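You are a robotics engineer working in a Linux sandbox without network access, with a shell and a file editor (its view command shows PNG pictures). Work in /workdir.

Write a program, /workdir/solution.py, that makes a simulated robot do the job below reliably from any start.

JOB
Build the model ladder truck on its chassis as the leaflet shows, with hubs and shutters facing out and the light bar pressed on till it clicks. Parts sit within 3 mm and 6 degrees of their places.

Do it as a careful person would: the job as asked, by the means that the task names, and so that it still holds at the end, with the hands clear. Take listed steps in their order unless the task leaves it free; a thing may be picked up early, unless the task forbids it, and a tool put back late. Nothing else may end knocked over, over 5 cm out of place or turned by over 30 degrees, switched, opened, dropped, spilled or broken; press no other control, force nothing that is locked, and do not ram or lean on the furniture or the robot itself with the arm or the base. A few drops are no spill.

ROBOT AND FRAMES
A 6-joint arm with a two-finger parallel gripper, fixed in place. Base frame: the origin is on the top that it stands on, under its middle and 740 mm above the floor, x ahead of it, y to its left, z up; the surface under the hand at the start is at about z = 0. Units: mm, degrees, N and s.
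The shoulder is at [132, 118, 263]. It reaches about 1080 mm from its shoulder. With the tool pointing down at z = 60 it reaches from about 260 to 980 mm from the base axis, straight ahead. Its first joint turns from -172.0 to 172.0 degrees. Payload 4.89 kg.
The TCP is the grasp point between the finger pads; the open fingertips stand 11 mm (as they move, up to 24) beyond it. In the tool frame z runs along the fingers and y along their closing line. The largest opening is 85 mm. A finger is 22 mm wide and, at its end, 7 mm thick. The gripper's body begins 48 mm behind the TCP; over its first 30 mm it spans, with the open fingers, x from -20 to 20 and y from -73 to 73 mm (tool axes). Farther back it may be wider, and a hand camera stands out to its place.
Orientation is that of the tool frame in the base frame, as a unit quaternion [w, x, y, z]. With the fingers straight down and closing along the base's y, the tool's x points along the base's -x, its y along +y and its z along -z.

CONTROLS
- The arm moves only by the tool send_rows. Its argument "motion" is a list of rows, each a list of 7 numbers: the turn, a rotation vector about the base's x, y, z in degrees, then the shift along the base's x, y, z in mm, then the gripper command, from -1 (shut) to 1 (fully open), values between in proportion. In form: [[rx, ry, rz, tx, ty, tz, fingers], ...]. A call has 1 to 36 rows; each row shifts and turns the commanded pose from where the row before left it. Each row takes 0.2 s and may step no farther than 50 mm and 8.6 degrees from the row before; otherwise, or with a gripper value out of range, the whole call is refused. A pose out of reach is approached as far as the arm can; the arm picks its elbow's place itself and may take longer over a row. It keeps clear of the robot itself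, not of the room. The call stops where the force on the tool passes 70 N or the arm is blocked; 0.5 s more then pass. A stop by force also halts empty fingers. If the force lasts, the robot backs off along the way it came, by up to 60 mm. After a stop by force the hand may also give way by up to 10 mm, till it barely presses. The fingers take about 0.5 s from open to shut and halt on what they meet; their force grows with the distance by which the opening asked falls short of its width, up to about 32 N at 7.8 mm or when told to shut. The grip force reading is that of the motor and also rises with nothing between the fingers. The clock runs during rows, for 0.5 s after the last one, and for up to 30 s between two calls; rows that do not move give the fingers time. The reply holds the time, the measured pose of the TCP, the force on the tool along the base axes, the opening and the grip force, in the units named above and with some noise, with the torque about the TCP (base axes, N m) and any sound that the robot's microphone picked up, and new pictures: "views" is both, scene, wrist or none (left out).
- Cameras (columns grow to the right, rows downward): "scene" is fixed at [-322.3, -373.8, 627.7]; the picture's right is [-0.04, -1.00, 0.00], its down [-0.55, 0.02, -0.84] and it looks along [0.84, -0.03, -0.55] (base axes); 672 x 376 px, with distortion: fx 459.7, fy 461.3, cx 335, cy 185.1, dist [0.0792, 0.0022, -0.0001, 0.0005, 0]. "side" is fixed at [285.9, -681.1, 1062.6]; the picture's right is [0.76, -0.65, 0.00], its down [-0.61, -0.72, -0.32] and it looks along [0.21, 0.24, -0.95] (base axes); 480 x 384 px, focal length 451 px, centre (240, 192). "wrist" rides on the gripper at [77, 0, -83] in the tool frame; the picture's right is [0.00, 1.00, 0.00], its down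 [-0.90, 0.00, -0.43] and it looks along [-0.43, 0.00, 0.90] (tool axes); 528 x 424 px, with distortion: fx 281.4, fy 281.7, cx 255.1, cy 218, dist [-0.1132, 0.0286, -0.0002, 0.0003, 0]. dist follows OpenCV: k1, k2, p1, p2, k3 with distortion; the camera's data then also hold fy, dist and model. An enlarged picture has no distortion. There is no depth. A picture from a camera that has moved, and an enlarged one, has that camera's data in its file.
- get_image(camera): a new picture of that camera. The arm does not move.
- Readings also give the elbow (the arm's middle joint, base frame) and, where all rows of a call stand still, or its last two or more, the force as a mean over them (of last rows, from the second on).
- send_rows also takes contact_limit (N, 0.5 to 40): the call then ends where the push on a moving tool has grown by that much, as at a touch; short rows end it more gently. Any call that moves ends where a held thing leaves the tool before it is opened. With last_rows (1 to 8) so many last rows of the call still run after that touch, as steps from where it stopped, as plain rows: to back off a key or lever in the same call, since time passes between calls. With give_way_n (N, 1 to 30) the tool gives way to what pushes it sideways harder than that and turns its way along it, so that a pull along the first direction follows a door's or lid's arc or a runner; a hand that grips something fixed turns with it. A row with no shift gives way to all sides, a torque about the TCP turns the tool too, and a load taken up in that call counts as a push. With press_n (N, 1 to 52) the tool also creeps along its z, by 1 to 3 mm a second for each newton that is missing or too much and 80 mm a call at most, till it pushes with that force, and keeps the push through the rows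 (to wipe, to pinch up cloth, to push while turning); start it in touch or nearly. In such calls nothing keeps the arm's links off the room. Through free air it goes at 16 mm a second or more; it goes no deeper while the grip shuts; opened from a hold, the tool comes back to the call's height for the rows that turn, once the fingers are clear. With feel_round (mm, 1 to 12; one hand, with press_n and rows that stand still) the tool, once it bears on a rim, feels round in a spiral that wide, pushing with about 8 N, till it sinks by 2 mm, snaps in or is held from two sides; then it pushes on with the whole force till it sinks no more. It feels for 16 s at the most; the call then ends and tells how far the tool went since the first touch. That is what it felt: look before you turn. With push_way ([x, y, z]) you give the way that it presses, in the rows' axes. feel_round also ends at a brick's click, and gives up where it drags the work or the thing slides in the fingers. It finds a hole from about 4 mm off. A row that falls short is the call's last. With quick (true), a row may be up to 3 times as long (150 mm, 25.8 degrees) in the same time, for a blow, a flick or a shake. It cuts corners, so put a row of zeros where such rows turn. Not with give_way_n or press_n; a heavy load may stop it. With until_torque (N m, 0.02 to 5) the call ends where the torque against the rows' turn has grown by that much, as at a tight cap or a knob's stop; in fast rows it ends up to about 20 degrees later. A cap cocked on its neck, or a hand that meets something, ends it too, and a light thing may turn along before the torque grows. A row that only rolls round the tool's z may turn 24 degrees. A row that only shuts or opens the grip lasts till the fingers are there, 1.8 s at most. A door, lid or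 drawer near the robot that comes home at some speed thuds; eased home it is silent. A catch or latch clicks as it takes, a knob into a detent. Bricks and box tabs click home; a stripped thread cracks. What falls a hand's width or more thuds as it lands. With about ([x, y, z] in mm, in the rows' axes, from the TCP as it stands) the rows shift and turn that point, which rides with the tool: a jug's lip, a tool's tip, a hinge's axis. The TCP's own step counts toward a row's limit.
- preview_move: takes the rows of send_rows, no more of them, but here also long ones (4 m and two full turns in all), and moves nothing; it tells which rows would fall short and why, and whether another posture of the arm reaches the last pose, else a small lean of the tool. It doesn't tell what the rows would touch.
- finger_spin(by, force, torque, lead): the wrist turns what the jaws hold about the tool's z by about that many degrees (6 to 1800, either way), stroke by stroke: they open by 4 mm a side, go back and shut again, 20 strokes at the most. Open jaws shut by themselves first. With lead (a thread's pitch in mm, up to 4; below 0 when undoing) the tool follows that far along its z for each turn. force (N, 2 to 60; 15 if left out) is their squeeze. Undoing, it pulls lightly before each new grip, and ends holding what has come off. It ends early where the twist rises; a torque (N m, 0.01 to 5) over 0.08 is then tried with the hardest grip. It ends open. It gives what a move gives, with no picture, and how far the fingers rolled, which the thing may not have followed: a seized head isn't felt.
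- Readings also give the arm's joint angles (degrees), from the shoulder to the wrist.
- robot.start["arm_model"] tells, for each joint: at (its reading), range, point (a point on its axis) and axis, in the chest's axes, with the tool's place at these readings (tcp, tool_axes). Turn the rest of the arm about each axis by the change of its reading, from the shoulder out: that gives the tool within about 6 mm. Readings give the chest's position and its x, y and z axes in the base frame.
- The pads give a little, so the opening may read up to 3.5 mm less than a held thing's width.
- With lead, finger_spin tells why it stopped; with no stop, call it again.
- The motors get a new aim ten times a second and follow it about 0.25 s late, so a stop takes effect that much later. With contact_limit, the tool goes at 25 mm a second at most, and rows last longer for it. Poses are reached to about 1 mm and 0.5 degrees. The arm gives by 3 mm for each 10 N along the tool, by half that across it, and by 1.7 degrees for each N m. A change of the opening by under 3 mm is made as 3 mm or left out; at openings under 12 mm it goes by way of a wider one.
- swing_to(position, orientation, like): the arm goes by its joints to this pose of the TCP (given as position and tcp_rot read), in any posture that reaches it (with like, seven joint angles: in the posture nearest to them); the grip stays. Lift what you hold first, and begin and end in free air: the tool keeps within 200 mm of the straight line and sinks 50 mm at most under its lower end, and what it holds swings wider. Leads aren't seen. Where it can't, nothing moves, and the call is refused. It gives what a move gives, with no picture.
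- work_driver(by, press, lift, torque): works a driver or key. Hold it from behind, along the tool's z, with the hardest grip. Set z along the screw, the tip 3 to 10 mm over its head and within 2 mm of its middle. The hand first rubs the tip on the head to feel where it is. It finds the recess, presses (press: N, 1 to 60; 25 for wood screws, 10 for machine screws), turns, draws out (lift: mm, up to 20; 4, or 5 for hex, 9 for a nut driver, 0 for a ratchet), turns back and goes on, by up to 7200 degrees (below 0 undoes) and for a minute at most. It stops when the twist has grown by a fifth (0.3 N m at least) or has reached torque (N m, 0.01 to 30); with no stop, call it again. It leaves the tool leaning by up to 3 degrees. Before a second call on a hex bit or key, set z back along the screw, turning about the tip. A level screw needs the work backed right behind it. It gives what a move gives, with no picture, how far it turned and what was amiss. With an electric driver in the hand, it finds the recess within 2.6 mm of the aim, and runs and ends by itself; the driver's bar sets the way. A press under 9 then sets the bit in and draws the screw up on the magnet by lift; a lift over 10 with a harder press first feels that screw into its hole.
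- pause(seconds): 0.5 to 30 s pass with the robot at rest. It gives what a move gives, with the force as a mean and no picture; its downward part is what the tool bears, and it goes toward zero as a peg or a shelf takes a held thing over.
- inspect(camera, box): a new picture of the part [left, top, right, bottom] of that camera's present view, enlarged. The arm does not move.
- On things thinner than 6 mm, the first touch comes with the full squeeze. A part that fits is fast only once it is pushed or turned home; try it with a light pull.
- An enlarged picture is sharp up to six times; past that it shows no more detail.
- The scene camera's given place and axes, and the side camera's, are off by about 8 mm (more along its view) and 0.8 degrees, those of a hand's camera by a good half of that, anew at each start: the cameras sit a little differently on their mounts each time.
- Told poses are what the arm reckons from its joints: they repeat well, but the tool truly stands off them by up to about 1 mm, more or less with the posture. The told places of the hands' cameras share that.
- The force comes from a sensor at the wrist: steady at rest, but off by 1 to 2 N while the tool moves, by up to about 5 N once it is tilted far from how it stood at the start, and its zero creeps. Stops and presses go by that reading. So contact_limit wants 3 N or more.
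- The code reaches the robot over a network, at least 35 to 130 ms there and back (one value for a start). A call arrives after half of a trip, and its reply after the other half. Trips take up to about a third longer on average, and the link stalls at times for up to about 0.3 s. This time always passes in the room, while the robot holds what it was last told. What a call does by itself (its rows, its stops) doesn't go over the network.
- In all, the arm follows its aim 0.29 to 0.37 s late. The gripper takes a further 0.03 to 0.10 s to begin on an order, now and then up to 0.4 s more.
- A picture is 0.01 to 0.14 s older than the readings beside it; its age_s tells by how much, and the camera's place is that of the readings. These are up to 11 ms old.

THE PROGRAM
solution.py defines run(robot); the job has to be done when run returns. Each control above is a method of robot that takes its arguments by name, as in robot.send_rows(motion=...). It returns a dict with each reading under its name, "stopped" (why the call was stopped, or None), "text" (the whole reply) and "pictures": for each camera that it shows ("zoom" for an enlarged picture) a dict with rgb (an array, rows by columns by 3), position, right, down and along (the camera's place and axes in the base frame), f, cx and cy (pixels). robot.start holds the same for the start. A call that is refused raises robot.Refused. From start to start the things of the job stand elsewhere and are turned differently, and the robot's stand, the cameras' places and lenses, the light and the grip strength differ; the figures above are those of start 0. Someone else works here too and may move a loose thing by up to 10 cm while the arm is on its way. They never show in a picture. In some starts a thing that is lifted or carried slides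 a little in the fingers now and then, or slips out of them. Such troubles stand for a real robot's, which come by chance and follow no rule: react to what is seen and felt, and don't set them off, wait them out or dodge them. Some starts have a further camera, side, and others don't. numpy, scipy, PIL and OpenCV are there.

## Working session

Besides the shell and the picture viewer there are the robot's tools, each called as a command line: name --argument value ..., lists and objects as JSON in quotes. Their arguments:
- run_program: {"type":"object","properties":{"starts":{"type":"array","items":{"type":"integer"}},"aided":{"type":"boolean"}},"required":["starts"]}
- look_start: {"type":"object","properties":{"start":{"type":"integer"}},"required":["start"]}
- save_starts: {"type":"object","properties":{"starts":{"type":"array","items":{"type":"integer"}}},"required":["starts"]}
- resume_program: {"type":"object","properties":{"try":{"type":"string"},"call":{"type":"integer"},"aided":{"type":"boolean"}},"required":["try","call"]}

Start 0 reads:
t: 0.0
position: [569.2, -153.7, 303.6]
tcp_rot: [0.0, 0.0, 1.0, 0.0]
ft_force: [0.0, 0.0, 0.0]
wrist_torque: [0.0, 0.0, 0.0]
opening: 85.1
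grasp_force: 0.0
joint angles: [-31.4, 6.6, 0.0, 104.3, 110.9, 90.0, -31.4]
elbow: [104.9, -19.0, 685.0]
chest position: [0.1, -0.1, 262.9]
chest axes: [[1.0, 0.0002, 0.0], [-0.0002, 1.0, 0.0], [0.0, 0.0, 1.0]]
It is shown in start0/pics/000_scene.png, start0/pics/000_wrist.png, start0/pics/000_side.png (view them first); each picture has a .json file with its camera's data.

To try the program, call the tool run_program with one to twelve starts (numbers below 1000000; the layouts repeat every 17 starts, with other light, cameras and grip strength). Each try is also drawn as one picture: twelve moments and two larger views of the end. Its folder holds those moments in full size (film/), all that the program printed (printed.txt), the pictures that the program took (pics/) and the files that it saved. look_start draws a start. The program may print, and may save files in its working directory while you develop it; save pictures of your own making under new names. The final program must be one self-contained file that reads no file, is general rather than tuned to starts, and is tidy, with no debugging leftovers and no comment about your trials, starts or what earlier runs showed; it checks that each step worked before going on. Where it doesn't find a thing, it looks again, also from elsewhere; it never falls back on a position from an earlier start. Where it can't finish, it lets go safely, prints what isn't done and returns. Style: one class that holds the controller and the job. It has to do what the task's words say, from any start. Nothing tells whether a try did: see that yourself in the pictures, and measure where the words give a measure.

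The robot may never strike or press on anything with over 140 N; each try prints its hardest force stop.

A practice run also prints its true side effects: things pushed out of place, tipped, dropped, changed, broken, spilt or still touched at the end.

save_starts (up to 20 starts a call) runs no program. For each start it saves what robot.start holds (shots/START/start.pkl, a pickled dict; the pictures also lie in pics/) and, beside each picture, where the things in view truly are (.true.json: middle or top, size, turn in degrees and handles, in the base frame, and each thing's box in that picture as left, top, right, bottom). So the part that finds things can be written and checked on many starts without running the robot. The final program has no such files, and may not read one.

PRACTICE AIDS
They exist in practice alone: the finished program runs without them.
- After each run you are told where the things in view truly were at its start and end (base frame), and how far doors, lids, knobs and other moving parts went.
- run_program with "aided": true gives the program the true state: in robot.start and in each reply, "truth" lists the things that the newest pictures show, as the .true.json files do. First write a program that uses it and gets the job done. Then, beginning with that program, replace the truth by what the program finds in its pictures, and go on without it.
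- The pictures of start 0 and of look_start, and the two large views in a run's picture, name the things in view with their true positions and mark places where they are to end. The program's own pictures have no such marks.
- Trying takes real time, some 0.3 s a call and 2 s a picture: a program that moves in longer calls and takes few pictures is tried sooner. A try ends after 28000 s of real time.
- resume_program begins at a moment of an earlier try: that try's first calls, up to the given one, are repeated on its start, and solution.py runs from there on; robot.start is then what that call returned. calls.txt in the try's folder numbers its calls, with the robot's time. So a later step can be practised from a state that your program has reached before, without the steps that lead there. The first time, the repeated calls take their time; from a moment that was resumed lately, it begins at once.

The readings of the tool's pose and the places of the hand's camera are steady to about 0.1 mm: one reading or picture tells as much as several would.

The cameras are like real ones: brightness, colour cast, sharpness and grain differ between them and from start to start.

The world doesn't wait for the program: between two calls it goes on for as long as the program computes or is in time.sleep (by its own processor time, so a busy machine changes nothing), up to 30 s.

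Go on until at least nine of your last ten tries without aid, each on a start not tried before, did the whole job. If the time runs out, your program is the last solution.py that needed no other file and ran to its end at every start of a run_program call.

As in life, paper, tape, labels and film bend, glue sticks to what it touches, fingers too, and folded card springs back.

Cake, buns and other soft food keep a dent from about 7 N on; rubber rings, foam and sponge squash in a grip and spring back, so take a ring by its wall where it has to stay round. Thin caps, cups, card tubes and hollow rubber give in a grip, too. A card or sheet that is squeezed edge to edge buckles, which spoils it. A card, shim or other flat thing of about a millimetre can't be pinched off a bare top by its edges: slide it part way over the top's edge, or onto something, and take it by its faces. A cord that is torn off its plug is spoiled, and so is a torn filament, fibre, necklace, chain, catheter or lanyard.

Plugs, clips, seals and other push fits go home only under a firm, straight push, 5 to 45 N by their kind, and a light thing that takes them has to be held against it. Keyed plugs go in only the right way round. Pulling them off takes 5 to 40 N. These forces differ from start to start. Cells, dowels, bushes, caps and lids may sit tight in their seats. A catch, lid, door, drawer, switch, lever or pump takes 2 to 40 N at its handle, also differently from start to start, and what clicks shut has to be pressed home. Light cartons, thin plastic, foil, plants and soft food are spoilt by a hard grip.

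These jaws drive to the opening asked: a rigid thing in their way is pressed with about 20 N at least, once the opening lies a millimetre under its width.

```bash
cd /workdir && ls -laR . | head -100 && cat start0/pics/*.json; nproc; free -g; python3 -V
```

```text
.:
total 16
drwxr-xr-x  4 agent agent 4096 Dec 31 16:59 .
drwxr-xr-x 22 root  root  4096 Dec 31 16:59 ..
drwxr-xr-x  2 agent agent 4096 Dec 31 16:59 pics
drwxr-xr-x  3 agent agent 4096 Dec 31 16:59 start0

./pics:
total 8
drwxr-xr-x 2 agent agent 4096 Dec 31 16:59 .
drwxr-xr-x 4 agent agent 4096 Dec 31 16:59 ..

./start0:
total 12
drwxr-xr-x 3 agent agent 4096 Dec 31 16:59 .
drwxr-xr-x 4 agent agent 4096 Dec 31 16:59 ..
drwxr-xr-x 2 agent agent 4096 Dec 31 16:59 pics

./start0/pics:
total 1060
drwxr-xr-x 2 agent agent   4096 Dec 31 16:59 .
drwxr-xr-x 3 agent agent   4096 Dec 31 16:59 ..
-rw-r--r-- 1 agent agent    276 Jan  1  1970 000_scene.json
-rw-r--r-- 1 agent agent 370925 Jan  1  1970 000_scene.png
-rw-r--r-- 1 agent agent    196 Jan  1  1970 000_side.json
-rw-r--r-- 1 agent agent 315547 Jan  1  1970 000_side.png
-rw-r--r-- 1 agent agent    272 Jan  1  1970 000_wrist.json
-rw-r--r-- 1 agent agent 370648 Jan  1  1970 000_wrist.png
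{"position": [-322.3, -373.8, 627.7], "right": [-0.0375, -0.9993, 0.0], "down": [-0.5469, 0.0205, -0.8369], "along": [0.8363, -0.0314, -0.5473], "f": 459.7, "cx": 335.0, "cy": 185.1, "fy": 461.3, "dist": [0.0792, 0.0022, -0.0001, 0.0005, 0], "model": "radial", "age_s": 0.032}{"position": [285.9, -681.1, 1062.6], "right": [0.7636, -0.6457, 0.0], "down": [-0.6119, -0.7235, -0.3195], "along": [0.2063, 0.244, -0.9476], "f": 451.4, "cx": 240.0, "cy": 192.0, "age_s": 0.022}{"position": [491.8, -154.6, 386.4], "right": [0.0007, 1.0, 0.0004], "down": [0.9033, -0.0007, 0.4291], "along": [0.4291, 0.0001, -0.9033], "f": 281.4, "cx": 255.1, "cy": 218.0, "fy": 281.7, "dist": [-0.1132, 0.0286, -0.0002, 0.0003, 0], "model": "radial", "age_s": 0.052}2
               total        used        free      shared  buff/cache   available
Mem:               3           0           3           0           0           3
Swap:              0           0           0
Python 3.13.15
```

View /workdir/start0/pics/000_scene.png

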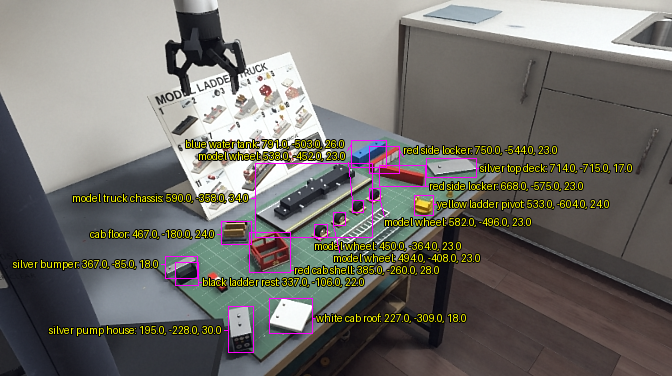

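View /workdir/start0/pics/000_wrist.png

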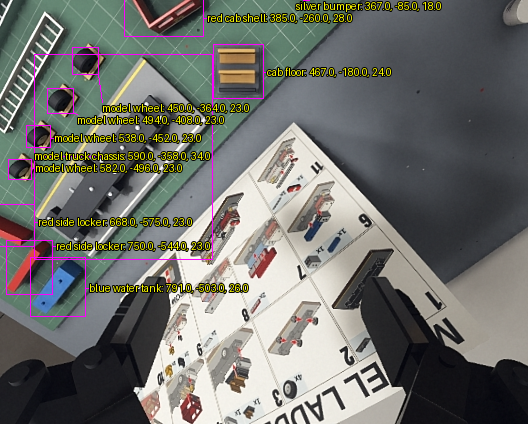

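View /workdir/start0/pics/000_side.png

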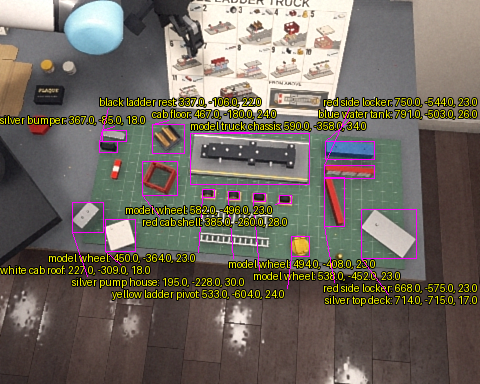

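save_starts --starts '[0,1,2,3,4,5,6,7,8,9,10,11,12,13,14,15,16]'

```text
shots/0: start.pkl, pics/000_scene.true.json, pics/000_wrist.true.json, pics/000_side.true.json
shots/1: start.pkl, pics/000_scene.true.json, pics/000_wrist.true.json, pics/000_side.true.json
shots/2: start.pkl, pics/000_scene.true.json, pics/000_wrist.true.json, pics/000_side.true.json
shots/3: start.pkl, pics/000_scene.true.json, pics/000_wrist.true.json, pics/000_side.true.json
shots/4: start.pkl, pics/000_scene.true.json, pics/000_wrist.true.json, pics/000_side.true.json
shots/5: start.pkl, pics/000_scene.true.json, pics/000_wrist.true.json, pics/000_side.true.json
shots/6: start.pkl, pics/000_scene.true.json, pics/000_wrist.true.json, pics/000_side.true.json
shots/7: start.pkl, pics/000_scene.true.json, pics/000_wrist.true.json, pics/000_side.true.json
shots/8: start.pkl, pics/000_scene.true.json, pics/000_wrist.true.json, pics/000_side.true.json
shots/9: start.pkl, pics/000_scene.true.json, pics/000_wrist.true.json, pics/000_side.true.json
shots/10: start.pkl, pics/000_scene.true.json, pics/000_wrist.true.json, pics/000_side.true.json
shots/11: start.pkl, pics/000_scene.true.json, pics/000_wrist.true.json, pics/000_side.true.json
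shots/12: start.pkl, pics/000_scene.true.json, pics/000_wrist.true.json, pics/000_side.true.json
shots/13: start.pkl, pics/000_scene.true.json, pics/000_wrist.true.json, pics/000_side.true.json
shots/14: start.pkl, pics/000_scene.true.json, pics/000_wrist.true.json, pics/000_side.true.json
shots/15: start.pkl, pics/000_scene.true.json, pics/000_wrist.true.json, pics/000_side.true.json
shots/16: start.pkl, pics/000_scene.true.json, pics/000_wrist.true.json, pics/000_side.true.json
```

```bash
cd /workdir && ls shots/0 shots/0/pics; cat shots/0/pics/000_side.true.json; echo; python3 -c "
import pickle
d=pickle.load(open('shots/0/start.pkl','rb'))
for k,v in d.items():
    if k=='pictures':
        for c,p in v.items(): print(c,{a:(b if a!='rgb' else b.shape) for a,b in p.items()})
    else: print(k,':',v)
"; pip list 2>/dev/null
```

```text
shots/0:
pics
start.pkl

shots/0/pics:
000_scene.json
000_scene.png
000_scene.true.json
000_side.json
000_side.png
000_side.true.json
000_wrist.json
000_wrist.png
000_wrist.true.json
{"time_s": 0.0, "things": [{"name": "model truck chassis", "centre": [590.0, -358.0, 34.0], "size": [290.0, 110.0, 50.0], "yaw": -45.0, "tilt": 0, "foot_top_z": [9.0, 59.0], "box": [190, 133, 309, 184]}, {"name": "model wheel", "centre": [450.0, -364.0, 23.0], "size": [28.0, 28.0, 13.0], "yaw": -45.0, "tilt": 90, "foot_top_z": [8.0, 38.0], "box": [202, 189, 214, 197]}, {"name": "model wheel", "centre": [494.0, -408.0, 23.0], "size": [28.0, 28.0, 13.0], "yaw": -45.0, "tilt": 90, "foot_top_z": [8.0, 38.0], "box": [228, 191, 239, 199]}, {"name": "model wheel", "centre": [538.0, -452.0, 23.0], "size": [28.0, 28.0, 13.0], "yaw": -45.0, "tilt": 90, "foot_top_z": [8.0, 38.0], "box": [253, 193, 265, 201]}, {"name": "model wheel", "centre": [582.0, -496.0, 23.0],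 "size": [28.0, 28.0, 13.0], "yaw": -45.0, "tilt": 90, "foot_top_z": [8.0, 38.0], "box": [279, 195, 291, 203]}, {"name": "silver bumper", "centre": [367.0, -85.0, 18.0], "size": [18.0, 58.0, 18.0], "yaw": -142.0, "tilt": 0, "foot_top_z": [9.0, 27.0], "box": [102, 130, 126, 141]}, {"name": "cab floor", "centre": [467.0, -180.0, 24.0], "size": [60.0, 58.0, 29.0], "yaw": 180.0, "tilt": 0, "foot_top_z": [9.0, 38.0], "box": [152, 124, 184, 153]}, {"name": "red cab shell", "centre": [385.0, -260.0, 28.0], "size": [60.0, 58.0, 38.0], "yaw": -62.0, "tilt": 0, "foot_top_z": [9.0, 47.0], "box": [142, 161, 177, 195]}, {"name": "white cab roof", "centre": [227.0, -309.0, 18.0], "size": [60.0, 58.0, 18.0], "yaw": -110.0, "tilt": 0, "foot_top_z": [9.0, 27.0], "box": [105, 219, 135, 251]}, {"name": "silver pump house", "centre": [195.0, -228.0, 30.0], "size": [32.0, 58.0, 42.0], "yaw": 103.0, "tilt": 0, "foot_top_z": [9.0, 51.0], "box": [72, 202, 103, 232]}, {"name": "blue water tank", "centre": [791.0, -503.0, 26.0], "size": [116.0, 30.0, 34.0], "yaw": -45.0, "tilt": 0, "foot_top_z": [9.0, 43.0], "box": [325, 141, 374, 159]}, {"name": "red side locker", "centre": [750.0, -544.0, 23.0], "size": [116.0, 13.0, 28.0], "yaw": -45.0, "tilt": 0, "foot_top_z": [9.0, 37.0], "box": [324, 165, 374, 178]}, {"name": "red side locker", "centre": [668.0, -575.0, 23.0], "size": [116.0, 13.0, 28.0], "yaw": 62.0, "tilt": 0, "foot_top_z": [9.0, 37.0], "box": [324, 177, 344, 226]}, {"name": "silver top deck", "centre": [714.0, -715.0, 17.0], "size": [116.0, 58.0, 15.0], "yaw": 100.0, "tilt": 0, "foot_top_z": [9.0, 24.0], "box": [361, 209, 416, 258]}, {"name": "yellow ladder pivot", "centre": [533.0, -604.0, 24.0], "size": [42.0, 42.0, 30.0], "yaw": -31.0, "tilt": 0, "foot_top_z": [9.0, 39.0], "box": [291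, 236, 309, 256]}, {"name": "black ladder rest", "centre": [337.0, -106.0, 22.0], "size": [13.0, 36.0, 27.0], "yaw": 40.0, "tilt": 0, "foot_top_z": [9.0, 36.0], "box": [99, 141, 117, 152]}]}
stopped : None
text : t: 0.0
position: [569.2, -153.7, 303.6]
tcp_rot: [0.0, 0.0, 1.0, 0.0]
ft_force: [0.0, 0.0, 0.0]
wrist_torque: [0.0, 0.0, 0.0]
opening: 85.1
grasp_force: 0.0
joint angles: [-31.4, 6.6, 0.0, 104.3, 110.9, 90.0, -31.4]
elbow: [104.9, -19.0, 685.0]
chest position: [0.1, -0.1, 262.9]
chest axes: [[1.0, 0.0002, 0.0], [-0.0002, 1.0, 0.0], [0.0, 0.0, 1.0]]
t : 0.0
position : [569.2, -153.7, 303.6]
tcp_rot : [0.0, 0.0, 1.0, 0.0]
ft_force : [0.0, 0.0, 0.0]
wrist_torque : [0.0, 0.0, 0.0]
opening : 85.1
grasp_force : 0.0
joint angles : [-31.4, 6.6, 0.0, 104.3, 110.9, 90.0, -31.4]
elbow : [104.9, -19.0, 685.0]
chest position : [0.1, -0.1, 262.9]
chest axes : [[1.0, 0.0002, 0.0], [-0.0002, 1.0, 0.0], [0.0, 0.0, 1.0]]
scene {'position': array([-322.3, -373.8,  627.7]), 'right': array([-0.0375, -0.9993,  0.    ]), 'down': array([-0.5469,  0.0205, -0.8369]), 'along': array([ 0.8363, -0.0314, -0.5473]), 'f': 459.7, 'cx': 335.0, 'cy': 185.1, 'fy': 461.3, 'dist': array([ 0.0792,  0.0022, -0.0001,  0.0005,  0.    ]), 'model': 'radial', 'age_s': 0.032, 'rgb': (376, 672, 3)}
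wrist {'position': array([ 491.8, -154.6,  386.4]), 'right': array([7.e-04, 1.e+00, 4.e-04]), 'down': array([ 9.033e-01, -7.000e-04,  4.291e-01]), 'along': array([ 4.291e-01,  1.000e-04, -9.033e-01]), 'f': 281.4, 'cx': 255.1, 'cy': 218.0, 'fy': 281.7, 'dist': array([-0.1132,  0.0286, -0.0002,  0.0003,  0.    ]), 'model': 'radial', 'age_s': 0.052, 'rgb': (424, 528, 3)}
side {'position': array([ 285.9, -681.1, 1062.6]), 'right': array([ 0.7636, -0.6457,  0.    ]), 'down': array([-0.6119, -0.7235, -0.3195]), 'along': array([ 0.2063,  0.244 , -0.9476]), 'f': 451.4, 'cx': 240.0, 'cy': 192.0, 'age_s': 0.022, 'rgb': (384, 480, 3)}
arm_model : {'at': [-31.4, 6.55, 0.0, 104.34, 110.94, 90.0, -31.37], 'range': [[-170.0, 170.0], [-95.0, 112.0], [0.0, 0.0], [2.0, 164.0], [-66.0, 273.0], [-170.0, 170.0], [-175.0, 175.0]], 'point': [[60.0, 0.0, 0.0], [131.9, 117.8, 0.0], [131.9, 117.8, 0.0], [105.0, -19.3, 422.3], [417.6, -210.1, 282.4], [483.8, -101.7, 282.4], [569.2, -153.8, 182.5]], 'axis': [[0.0, 0.0, 1.0], [0.521, 0.8536, 0.0], [0.0, 0.0, 0.0], [0.521, 0.8536, 0.0], [-0.521, -0.8536, 0.0], [-0.8536, 0.521, -0.0007], [0.0006, -0.0003, -1.0]], 'slides': [False, False, False, False, False, False, False], 'tcp': [569.3, -153.9, 40.5], 'tool_axes': [[-1.0, 0.0004, -0.0006], [0.0004, 1.0, -0.0003], [0.0006, -0.0003, -1.0]]}
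```

look_start --start 1

```text
t: 0.0
position: [399.3, -252.3, 317.4]
tcp_rot: [0.0, 0.0, 1.0, 0.0]
ft_force: [0.0, 0.0, 0.0]
wrist_torque: [0.0, 0.0, 0.0]
opening: 85.0
grasp_force: 0.2
joint angles: [-55.1, -9.7, 0.0, 117.9, 108.2, 90.0, -55.1]
elbow: [25.0, 62.1, 682.1]
chest position: [0.0, -0.2, 263.1]
chest axes: [[1.0, 0.0002, 0.0], [-0.0002, 1.0, 0.0], [0.0, 0.0, 1.0]]
pictures: runs/002_start1/pics/000_scene.png, runs/002_start1/pics/000_wrist.png, runs/002_start1/pics/000_side.png
```

View /workdir/runs/002_start1/pics/000_scene.png

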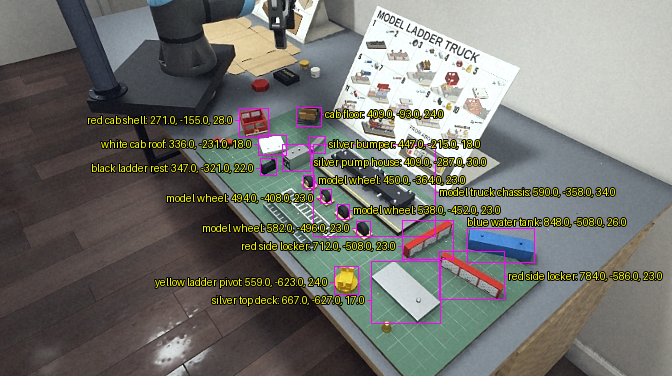

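```bash
cd /workdir && python3 -c "
from PIL import Image
for name in ['scene','side']:
    ims=[Image.open(f'shots/{i}/pics/000_{name}.png') for i in range(17)]
    print([im.size for im in ims])
    w,h=ims[0].size
    W=Image.new('RGB',(w*3,h*3))
    for i in range(9): W.paste(ims[i],((i%3)*w,(i//3)*h))
    W.save(f'pics/m_{name}_a.png')
    W=Image.new('RGB',(w*3,h*3))
    for i in range(8): W.paste(ims[9+i],((i%3)*w,(i//3)*h))
    W.save(f'pics/m_{name}_b.png')
"; python3 -c "
import numpy, scipy, cv2, PIL; print(numpy.__version__, scipy.__version__, cv2.__version__, PIL.__version__)"; python3 -c "import matplotlib"; python3 -c "import numba"; which gcc g++ cc
```

```text
[(672, 376), (672, 376), (672, 376), (672, 376), (672, 376), (672, 376), (672, 376), (672, 376), (672, 376), (672, 376), (672, 376), (672, 376), (672, 376), (672, 376), (672, 376), (672, 376), (672, 376)]
[(480, 384), (480, 384), (480, 384), (480, 384), (480, 384), (480, 384), (480, 384), (480, 384), (480, 384), (480, 384), (480, 384), (480, 384), (480, 384), (480, 384), (480, 384), (480, 384), (480, 384)]
2.3.5 1.16.1 4.12.0 12.3.0Traceback (most recent call last):
  File "<string>", line 1, in <module>
    import matplotlib
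ModuleNotFoundError: No module named 'matplotlib'
Traceback (most recent call last):
  File "<string>", line 1, in <module>
    import numba
ModuleNotFoundError: No module named 'numba'
which: no gcc in (/usr/local/sbin:/usr/local/bin:/usr/sbin:/usr/bin:/sbin:/bin)
which: no g++ in (/usr/local/sbin:/usr/local/bin:/usr/sbin:/usr/bin:/sbin:/bin)
which: no cc in (/usr/local/sbin:/usr/local/bin:/usr/sbin:/usr/bin:/sbin:/bin)
```

View /workdir/pics/m_side_a.png

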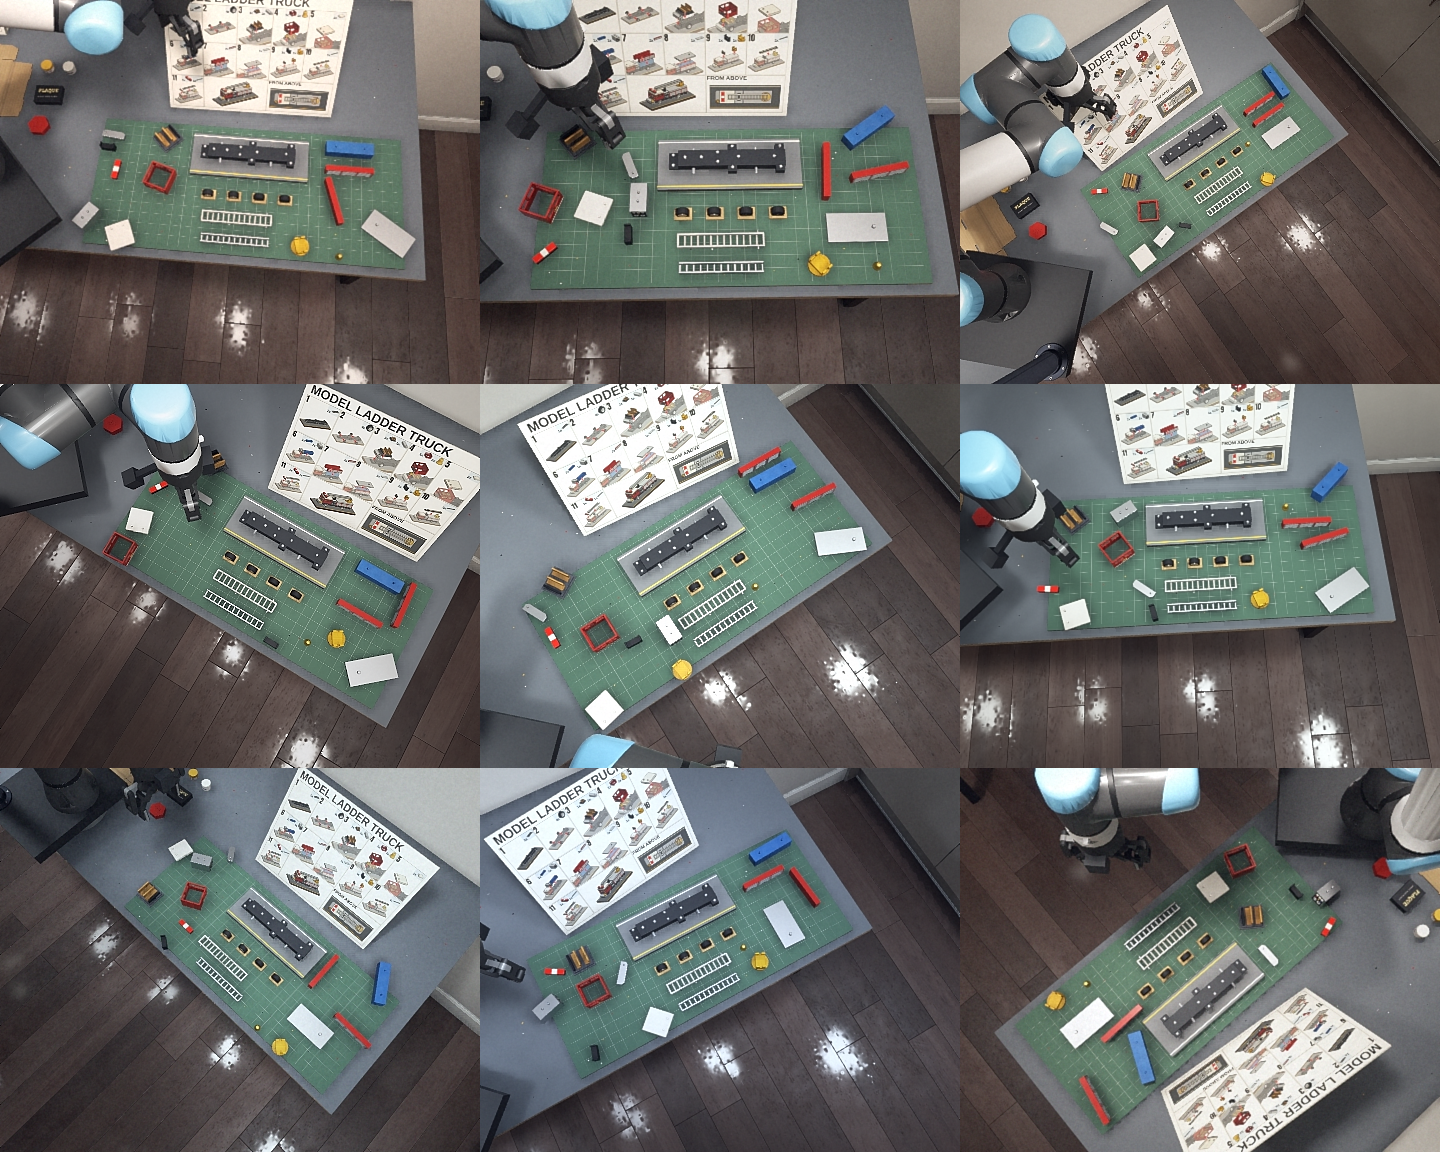

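View /workdir/pics/m_scene_a.png

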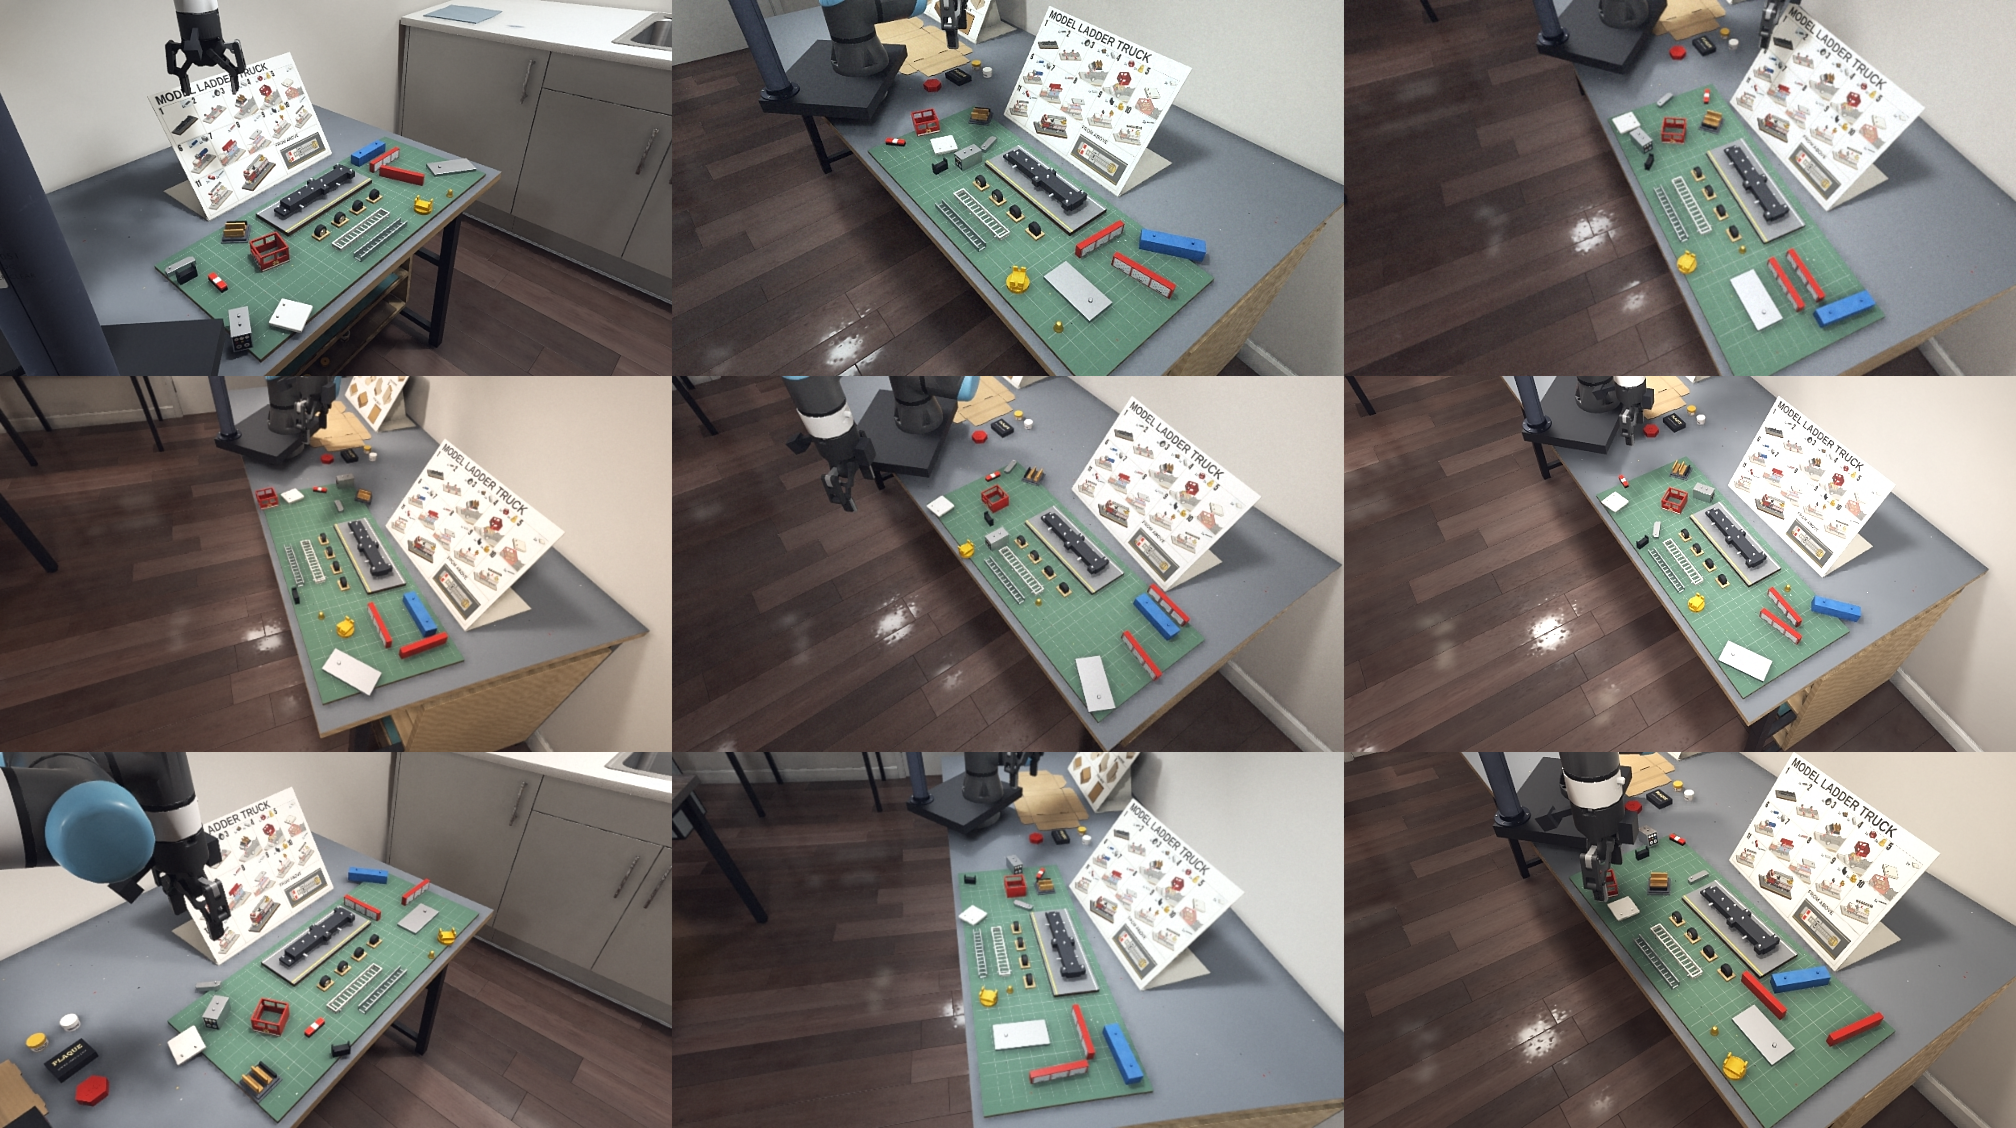

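```bash
cd /workdir && python3 -c "
import json,pickle
for i in range(17):
    T={}
    for c in ['side','scene','wrist']:
        for t in json.load(open(f'shots/{i}/pics/000_{c}.true.json'))['things']:
            T[(t['name'],tuple(t['centre']))]=t
    d=pickle.load(open(f'shots/{i}/start.pkl','rb'))
    print(i,d['position'],d['pictures']['scene']['position'],d['pictures']['side']['position'], d['chest position'], d['arm_model']['point'][1])
    print('   ','; '.join(f\"{k[0].split()[-1]} {k[1][0]:.0f},{k[1][1]:.0f},{k[1][2]:.0f} {t['yaw']:.0f}\"+(f\" t{t['tilt']}\" if t['tilt'] else '') for k,t in T.items()))
"
```

```text
0 [569.2, -153.7, 303.6] [-322.3 -373.8  627.7] [ 285.9 -681.1 1062.6] [0.1, -0.1, 262.9] [131.9, 117.8, 0.0]
    chassis 590,-358,34 -45; wheel 450,-364,23 -45 t90; wheel 494,-408,23 -45 t90; wheel 538,-452,23 -45 t90; wheel 582,-496,23 -45 t90; bumper 367,-85,18 -142; floor 467,-180,24 180; shell 385,-260,28 -62; roof 227,-309,18 -110; house 195,-228,30 103; tank 791,-503,26 -45; locker 750,-544,23 -45; locker 668,-575,23 62; deck 714,-715,17 100; pivot 533,-604,24 -31; rest 337,-106,22 40
1 [399.3, -252.3, 317.4] [  592.4 -1115.7   703. ] [ 266.3 -638.6 1002.5] [0.0, -0.2, 263.1] [173.2, 78.9, 0.0]
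    chassis 590,-358,34 -45; wheel 450,-364,23 -45 t90; wheel 494,-408,23 -45 t90; wheel 538,-452,23 -45 t90; wheel 582,-496,23 -45 t90; bumper 447,-215,18 -23; floor 409,-93,24 -95; shell 271,-155,28 -153; roof 336,-231,18 115; house 409,-287,30 -45; tank 848,-508,26 -9; locker 784,-586,23 -33; locker 712,-508,23 41; deck 667,-627,17 -45; pivot 559,-623,24 -4; rest 347,-321,22 -42
2 [530.3, -186.3, 276.1] [  643.  -1047.9   882.2] [ 217.6 -508.  1038.4] [-0.1, 0.0, 263.0] [142.9, 110.3, 0.0]
    chassis 590,-428,34 -45; wheel 450,-435,23 -45 t90; wheel 494,-479,23 -45 t90; wheel 538,-522,23 -45 t90; wheel 582,-566,23 -45 t90; bumper 276,-219,18 -19; floor 430,-257,24 89; shell 347,-329,28 -166; roof 209,-337,18 -132; house 278,-391,30 59; tank 836,-659,26 -139; locker 750,-614,23 -45; locker 716,-648,23 -45; deck 667,-698,17 -45; pivot 507,-674,24 172; rest 323,-445,22 1
3 [392.6, -362.1, 306.9] [  852.8 -1146.2   743.8] [ 407.1 -691.1 1071.5] [-0.1, 0.1, 262.9] [183.2, 62.1, 0.0]
    chassis 590,-428,34 -45; wheel 450,-435,23 -45 t90; wheel 494,-479,23 -45 t90; wheel 538,-522,23 -45 t90; wheel 582,-566,23 -45 t90; bumper 419,-266,18 -137; floor 470,-176,22 -74 t11; shell 192,-352,28 49; roof 251,-288,18 64; house 378,-139,30 135; tank 791,-574,26 -45; locker 827,-655,23 -131; locker 716,-648,23 -45; deck 708,-783,17 176; pivot 649,-692,24 165; rest 494,-663,22 -136
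4 [144.9, -530.2, 321.4] [  540.8 -1061.8   905.3] [ 243.2 -504.4 1087.8] [-0.1, -0.0, 263.0] [197.4, -12.9, 0.0]
    chassis 590,-358,34 -45; wheel 450,-364,23 -45 t90; wheel 494,-408,23 -45 t90; wheel 538,-452,23 -45 t90; wheel 582,-496,23 -45 t90; bumper 368,-70,18 160; floor 446,-100,24 -14; shell 349,-228,28 -45; roof 194,-274,18 55; house 385,-375,30 135; tank 804,-537,26 -48; locker 833,-499,23 -47; locker 768,-642,23 -51; deck 671,-722,17 -71; pivot 308,-419,24 -37; rest 346,-302,22 -140
5 [288.0, -325.3, 270.6] [  634.8 -1336.7  1126.6] [ 252.5 -727.3 1039.3] [0.0, 0.0, 263.3] [193.1, 36.4, 0.0]
    chassis 590,-429,34 -45; wheel 450,-435,23 -45 t90; wheel 494,-479,23 -45 t90; wheel 538,-522,23 -45 t90; wheel 582,-566,23 -45 t90; bumper 366,-434,18 8; floor 380,-180,24 173; shell 393,-321,28 -10; roof 217,-357,18 -29; house 472,-269,30 -103; tank 877,-590,25 -179 t9; locker 750,-614,23 -45; locker 746,-672,23 -30; deck 675,-781,17 165; pivot 529,-653,24 155; rest 340,-491,22 -32
6 [438.0, 56.6, 326.4] [ 182.1 -429.7  741.5] [ 966.2 -238.1 1035.2] [-0.1, 0.1, 263.0] [88.6, 135.0, 0.0]
    chassis 770,114,34 0; wheel 676,11,23 0 t90; wheel 738,11,23 0 t90; wheel 800,11,23 0 t90; wheel 862,11,23 0 t90; bumper 502,207,16 34 t14; floor 420,-54,24 -180; shell 526,28,28 -64; roof 379,112,16 75 t13; house 463,122,30 118; tank 1080,196,26 119; locker 944,114,23 -89; locker 1101,42,23 -3; deck 1015,-22,17 0; pivot 993,-118,24 -135; rest 564,-129,22 -126
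7 [378.3, -209.4, 313.7] [  951.3 -1072.9   764. ] [ 308.1 -642.2 1052.2] [0.2, -0.1, 262.9] [171.5, 81.3, 0.0]
    chassis 661,-428,34 -45; wheel 521,-435,23 -45 t90; wheel 565,-479,23 -45 t90; wheel 609,-522,23 -45 t90; wheel 653,-566,23 -45 t90; bumper 483,-346,18 98; floor 487,-232,24 -45; shell 420,-298,28 -45; roof 393,-467,18 88; house 353,-207,30 61; tank 908,-611,26 -41; locker 821,-614,23 -45; locker 826,-723,23 48; deck 718,-696,17 -137; pivot 604,-663,24 -71; rest 284,-349,22 -61
8 [298.2, -542.8, 294.3] [  508.1 -1082.3   800.8] [ 575.9 -364.5 1061. ] [0.1, 0.2, 263.1] [195.7, 25.3, 0.0]
    chassis 519,-358,34 -45; wheel 380,-364,23 -45 t90; wheel 424,-408,23 -45 t90; wheel 467,-452,23 -45 t90; wheel 511,-496,23 -45 t90; bumper 405,-210,18 -45; floor 313,-257,24 100; shell 181,-294,28 26; roof 247,-354,18 131; house 243,-79,28 44 t14; tank 664,-491,26 22; locker 767,-588,23 -145; locker 591,-543,23 137; deck 596,-627,17 -45; pivot 550,-706,24 69; rest 245,-152,22 -48
9 [138.3, -546.6, 309.9] [  617.1 -1165.7   752.1] [ 336.1 -572.  1079.7] [-0.1, 0.1, 263.0] [197.3, -14.2, 0.0]
    chassis 590,-358,34 -45; wheel 450,-364,23 -45 t90; wheel 494,-408,23 -45 t90; wheel 538,-452,23 -45 t90; wheel 582,-496,23 -45 t90; bumper 429,-250,18 -79; floor 416,-161,24 -45; shell 365,-90,28 141; roof 320,-271,18 137; house 363,-212,30 -95; tank 839,-517,26 154; locker 750,-544,23 -45; locker 699,-560,23 157; deck 695,-708,17 -77; pivot 638,-587,24 43; rest 370,-378,22 44
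10 [463.5, -97.2, 335.8] [  917.  -1138.1   785.3] [ 537.5 -953.2 1392.6] [0.1, -0.1, 262.8] [133.8, 116.6, 0.0]
    chassis 661,-428,34 -45; wheel 521,-435,23 -45 t90; wheel 565,-479,23 -45 t90; wheel 609,-522,23 -45 t90; wheel 653,-566,23 -45 t90; bumper 443,-336,18 135; floor 503,-274,24 -55; shell 399,-293,28 -134; roof 339,-386,18 -104; house 397,-484,30 48; tank 729,-653,26 -49; locker 821,-614,23 -45; locker 787,-648,23 -45; deck 747,-785,17 -60; pivot 606,-689,24 -47; rest 307,-303,22 -160
11 [78.3, -521.5, 294.4] [  752.5 -1238.9   678.5] [ 288.7 -700.8 1043.3] [0.0, -0.0, 263.1] [194.5, -30.8, 0.0]
    chassis 661,-428,34 -45; wheel 521,-435,23 -45 t90; wheel 565,-479,23 -45 t90; wheel 609,-522,23 -45 t90; wheel 653,-566,23 -45 t90; bumper 331,-338,18 151; floor 543,-177,22 118 t12; shell 427,-161,28 8; roof 426,-410,18 144; house 260,-301,30 79; tank 918,-588,26 -145; locker 821,-614,23 -45; locker 673,-723,23 -132; deck 727,-769,17 63; pivot 700,-614,24 137; rest 436,-312,22 -143
12 [321.8, -556.4, 328.0] [ 761.9 -986.6  868.1] [ 523.2 -325.5 1068.6] [0.1, -0.1, 263.0] [194.7, 30.1, 0.0]
    chassis 625,-393,34 -45; wheel 486,-399,23 -45 t90; wheel 530,-443,23 -45 t90; wheel 573,-487,23 -45 t90; wheel 617,-531,23 -45 t90; bumper 462,-191,18 18; floor 344,-247,24 -87; shell 216,-305,28 25; roof 383,-123,18 -29; house 415,-323,30 -105; tank 818,-532,26 -54; locker 786,-579,23 -45; locker 877,-626,23 51; deck 697,-693,17 -87; pivot 561,-658,24 109; rest 523,-139,7 167 t90
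13 [248.1, -445.6, 291.6] [  616.1 -1022.6   795.6] [ 348.8 -317.8 1063.1] [-0.1, -0.0, 263.0] [197.0, 16.5, 0.0]
    chassis 554,-322,34 -45; wheel 415,-329,23 -45 t90; wheel 459,-373,23 -45 t90; wheel 503,-416,23 -45 t90; wheel 547,-460,23 -45 t90; bumper 325,-194,18 128; floor 292,-70,24 50; shell 233,-230,28 -112; roof 418,-118,18 -37; house 315,-414,30 3; tank 841,-499,26 171; locker 715,-508,23 -45; locker 681,-542,23 -45; deck 631,-592,17 -45; pivot 554,-649,24 -143; rest 207,-144,22 19
14 [216.7, -404.7, 275.0] [  618.  -1241.6   686.4] [ 306.6 -758.  1033.6] [0.2, 0.1, 263.0] [197.8, 7.8, 0.0]
    chassis 590,-429,34 -45; wheel 450,-435,23 -45 t90; wheel 494,-479,23 -45 t90; wheel 538,-522,23 -45 t90; wheel 582,-566,23 -45 t90; bumper 476,-281,18 -45; floor 416,-232,24 -45; shell 349,-298,28 -45; roof 288,-387,18 158; house 213,-274,30 104; tank 839,-600,26 -74; locker 750,-614,23 -45; locker 715,-639,23 -56; deck 667,-698,17 -45; pivot 559,-714,24 -118; rest 345,-178,22 -3
15 [547.1, -325.5, 352.3] [-326.7 -510.2  722. ] [ 406.8 -618.1 1105.7] [0.1, -0.1, 263.0] [160.9, 94.1, 0.0]
    chassis 554,-393,34 -45; wheel 415,-399,23 -45 t90; wheel 459,-443,23 -45 t90; wheel 503,-487,23 -45 t90; wheel 547,-531,23 -45 t90; bumper 457,-223,18 170; floor 380,-197,24 -45; shell 183,-282,28 139; roof 252,-391,18 153; house 337,-99,30 8; tank 800,-546,26 53; locker 715,-579,23 -45; locker 681,-613,23 -45; deck 668,-714,17 -43; pivot 583,-733,24 85; rest 330,-361,22 81
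16 [456.2, -378.7, 258.0] [  564.2 -1053.4   804.9] [ 690.5 -613.5 1379.9] [0.0, 0.0, 262.9] [176.9, 73.4, 0.0]
    chassis 625,-393,34 -45; wheel 486,-399,23 -45 t90; wheel 530,-443,23 -45 t90; wheel 573,-487,23 -45 t90; wheel 617,-531,23 -45 t90; bumper 452,-269,18 102; floor 343,-173,24 7; shell 365,-349,28 135; roof 480,-153,18 72; house 305,-395,30 129; tank 884,-564,26 -165; locker 786,-579,23 -45; locker 752,-613,23 -45; deck 646,-659,17 -136; pivot 711,-739,24 4; rest 361,-452,22 -25
```

```bash
cd /workdir && mkdir -p dev && cat > dev/base.py <<'EOF'
import numpy as np, cv2, pickle, json
from scipy.spatial.transform import Rotation as Rot

def quat_R(q): return Rot.from_quat([q[1],q[2],q[3],q[0]]).as_matrix()
def R_quat(R):
    q=Rot.from_matrix(R).as_quat(); return [float(q[3]),float(q[0]),float(q[1]),float(q[2])]
def Rz(a): return Rot.from_euler('z',a,degrees=True).as_matrix()
def Ry(a): return Rot.from_euler('y',a,degrees=True).as_matrix()
def Rx(a): return Rot.from_euler('x',a,degrees=True).as_matrix()
DOWN=np.diag([-1.,1,-1])
class Arm:
    def __init__(s,robot):
        s.r=robot; s.last=robot.start
        s.p=np.array(robot.start['position'],float); s.R=quat_R(robot.start['tcp_rot']); s.g=robot.start['opening']/42.5-1
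        s.g=min(1,s.g)
        s.n=0
    def rows(s,p,R,g=None,step=45,turn=8,p0=None,R0=None):
        p0=s.p if p0 is None else p0; R0=s.R if R0 is None else R0
        d=np.array(p)-p0; rv=Rot.from_matrix(R@R0.T).as_rotvec(degrees=True)
        n=int(max(1,np.ceil(np.linalg.norm(d)/step),np.ceil(np.linalg.norm(rv)/turn)))
        g=s.g if g is None else g
        return [[*map(float,rv/n),*map(float,d/n),float(g)]]*n
    def send(s,rows,**k):
        for i in range(0,len(rows),36):
            s.last=s.r.send_rows(motion=rows[i:i+36],**k)
            if s.last['stopped']: print('STOP',s.last['stopped']); break
        return s.last
    def move(s,p,R=None,g=None,step=45,turn=8,**k):
        R=s.R if R is None else R
        rows=s.rows(p,R,g,step,turn)
        if g is not None: s.g=g
        r=s.send(rows,**k)
        s.p=np.array(p,float); s.R=R
        if r['stopped']:
            s.p=np.array(r['position']); s.R=quat_R(r['tcp_rot'])
        return r
    def snap(s,name,cam='wrist',box=None):
        r=s.r.get_image(camera=cam) if box is None else s.r.inspect(camera=cam,box=box)
        pic=list(r['pictures'].values())[0]
        d=dict(pic); 
        for k in ('truth','position','tcp_rot','opening'):
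            if k in r: d['r_'+k]=r[k]
        pickle.dump(d,open(name+'.pkl','wb'))
        cv2.imwrite(name+'.png',pic['rgb'][:,:,::-1])
        return r
CAM_T=np.array([77.,0,-83])
CAM_R=np.array([[0,1.,0],[-0.9033,0,-0.4291],[-0.4291,0,0.9033]]).T
def pose_for_cam(pos,along,right):
    along=np.array(along,float); along/=np.linalg.norm(along)
    right=np.array(right,float); right-=along*(right@along); right/=np.linalg.norm(right)
    down=np.cross(along,right)
    C=np.array([right,down,along]).T
    R=C@CAM_R.T
    u,_,v=np.linalg.svd(R); R=u@v
    return np.array(pos)-R@CAM_T,R
EOF
cat dev/base.py > solution.py; cat >> solution.py <<'EOF'

def run(robot):
    a=Arm(robot)
    print(robot.start.get('truth'))
    r=a.snap('s0','scene',[330,0,530,200]); print(r['text']); print({k:v for k,v in r['pictures']['zoom'].items() if k!='rgb'}, r['pictures']['zoom']['rgb'].shape)
    C=np.array([590,-358,0.]); M=Rz(-45)
    W=lambda v: C+M@np.array(v,float)
    # leaflet view
    p,R=pose_for_cam(W([-20,-90,400]),M@[0,0.75,-0.66],M@[1,0,0])
    print(p,R)
    r=a.move(p,R); print(r['text'])
    r=a.snap('l0'); print(r['text']); print(r.get('truth'))
EOF
```

```text
(no output)
```

run_program --starts '[1]' --aided true

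```text
start 1: the program ran to its end; ended at 5 s after 3 calls; force stops 0; side effects: none; picture: runs/003_start1/film.png
truly, at the start (base frame, mm): model truck chassis middle [590.0, -358.0, 34.0], turned -45.0 degrees; model wheel middle [450.0, -364.0, 23.0], turned -45.0 degrees; model wheel middle [494.0, -408.0, 23.0], turned -45.0 degrees; model wheel middle [538.0, -452.0, 23.0], turned -45.0 degrees; model wheel middle [582.0, -496.0, 23.0], turned -45.0 degrees; silver bumper middle [447.0, -215.0, 18.0], turned -23.0 degrees; cab floor middle [409.0, -93.0, 24.0], turned -95.0 degrees; red cab shell middle [271.0, -155.0, 28.0], turned -153.0 degrees; white cab roof middle [336.0, -231.0, 18.0], turned 115.0 degrees; silver pump house middle [409.0, -287.0, 30.0], turned -45.0 degrees; blue water tank middle [848.0, -508.0, 26.0], turned -9.0 degrees; red side locker middle [784.0, -586.0, 23.0], turned -33.0 degrees; red side locker middle [712.0, -508.0, 23.0], turned 41.0 degrees; silver top deck middle [667.0, -627.0, 17.0], turned -45.0 degrees; yellow ladder pivot middle [559.0, -623.0, 24.0], turned -4.0 degrees; black ladder rest middle [347.0, -321.0, 22.0], turned -42.0 degrees
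truly, at the end (base frame, mm): model truck chassis middle [590.0, -358.0, 34.0], turned -45.0 degrees; model wheel middle [450.0, -364.0, 23.0], turned -45.0 degrees; model wheel middle [494.0, -408.0, 23.0], turned -45.0 degrees; model wheel middle [538.0, -452.0, 23.0], turned -45.0 degrees; model wheel middle [582.0, -496.0, 23.0], turned -45.0 degrees; silver bumper middle [447.0, -215.0, 18.0], turned -23.0 degrees; cab floor middle [409.0, -93.0, 24.0], turned -95.0 degrees; red cab shell middle [271.0, -155.0, 28.0], turned -153.0 degrees; white cab roof middle [336.0, -231.0, 18.0], turned 115.0 degrees; silver pump house middle [409.0, -287.0, 30.0], turned -45.0 degrees; blue water tank middle [848.0, -508.0, 26.0], turned -9.0 degrees; red side locker middle [784.0, -586.0, 23.0], turned -33.0 degrees; red side locker middle [712.0, -508.0, 23.0], turned 41.0 degrees; silver top deck middle [667.0, -627.0, 17.0], turned -45.0 degrees; yellow ladder pivot middle [559.0, -623.0, 24.0], turned -4.0 degrees; black ladder rest middle [347.0, -321.0, 22.0], turned -42.0 degrees
70.6, 29.3, 0.0, 88.0, 60.7, 30.0, 29.6]
elbow: [136.0, -194.1, 634.1]
joints allow a turn about the tool's z of: [140.0, -200.0]
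chest position: [0.0, -0.2, 263.1]
chest axes: [[1.0, 0.0, 0.0], [0.0, 1.0, 0.0], [0.0, 0.0, 1.0]]
taken
[{'name': 'model truck chassis', 'centre': [590.0, -358.0, 34.0], 'size': [290.0, 110.0, 50.0], 'yaw': -45.0, 'tilt': 0, 'foot_top_z': [9.0, 59.0]}, {'name': 'model wheel', 'centre': [450.0, -364.0, 23.0], 'size': [28.0, 28.0, 13.0], 'yaw': -45.0, 'tilt': 90, 'foot_top_z': [8.0, 38.0]}, {'name': 'model wheel', 'centre': [494.0, -408.0, 23.0], 'size': [28.0, 28.0, 13.0], 'yaw': -45.0, 'tilt': 90, 'foot_top_z': [8.0, 38.0]}, {'name': 'model wheel', 'centre': [538.0, -452.0, 23.0], 'size': [28.0, 28.0, 13.0], 'yaw': -45.0, 'tilt': 90, 'foot_top_z': [8.0, 38.0]}, {'name': 'model wheel', 'centre': [582.0, -496.0, 23.0], 'size': [28.0, 28.0, 13.0], 'yaw': -45.0, 'tilt': 90, 'foot_top_z': [8.0, 38.0]}, {'name': 'silver bumper', 'centre': [447.0, -215.0, 18.0], 'size': [18.0, 58.0, 18.0], 'yaw': -23.0, 'tilt': 0, 'foot_top_z': [9.0, 27.0]}, {'name': 'cab floor', 'centre': [409.0, -93.0, 24.0], 'size': [60.0, 58.0, 29.0], 'yaw': -95.0, 'tilt': 0, 'foot_top_z': [9.0, 38.0]}, {'name': 'red cab shell', 'centre': [271.0, -155.0, 28.0], 'size': [60.0, 58.0, 38.0], 'yaw': -153.0, 'tilt': 0, 'foot_top_z': [9.0, 47.0]}, {'name': 'white cab roof', 'centre': [336.0, -231.0, 18.0], 'size': [60.0, 58.0, 18.0], 'yaw': 115.0, 'tilt': 0, 'foot_top_z': [9.0, 27.0]}, {'name': 'silver pump house', 'centre': [409.0, -287.0, 30.0], 'size': [32.0, 58.0, 42.0], 'yaw': -45.0, 'tilt': 0, 'foot_top_z': [9.0, 51.0]}, {'name': 'blue water tank', 'centre': [848.0, -508.0, 26.0], 'size': [116.0, 30.0, 34.0], 'yaw': -9.0, 'tilt': 0, 'foot_top_z': [9.0, 43.0]}, {'name': 'red side locker', 'centre': [784.0, -586.0, 23.0], 'size': [116.0, 13.0, 28.0], 'yaw': -33.0, 'tilt': 0, 'foot_top_z': [9.0, 37.0]}, {'name':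 'red side locker', 'centre': [712.0, -508.0, 23.0], 'size': [116.0, 13.0, 28.0], 'yaw': 41.0, 'tilt': 0, 'foot_top_z': [9.0, 37.0]}, {'name': 'silver top deck', 'centre': [667.0, -627.0, 17.0], 'size': [116.0, 58.0, 15.0], 'yaw': -45.0, 'tilt': 0, 'foot_top_z': [9.0, 24.0]}, {'name': 'yellow ladder pivot', 'centre': [559.0, -623.0, 24.0], 'size': [42.0, 42.0, 30.0], 'yaw': -4.0, 'tilt': 0, 'foot_top_z': [9.0, 39.0]}, {'name': 'black ladder rest', 'centre': [347.0, -321.0, 22.0], 'size': [13.0, 36.0, 27.0], 'yaw': -42.0, 'tilt': 0, 'foot_top_z': [9.0, 36.0]}]
```

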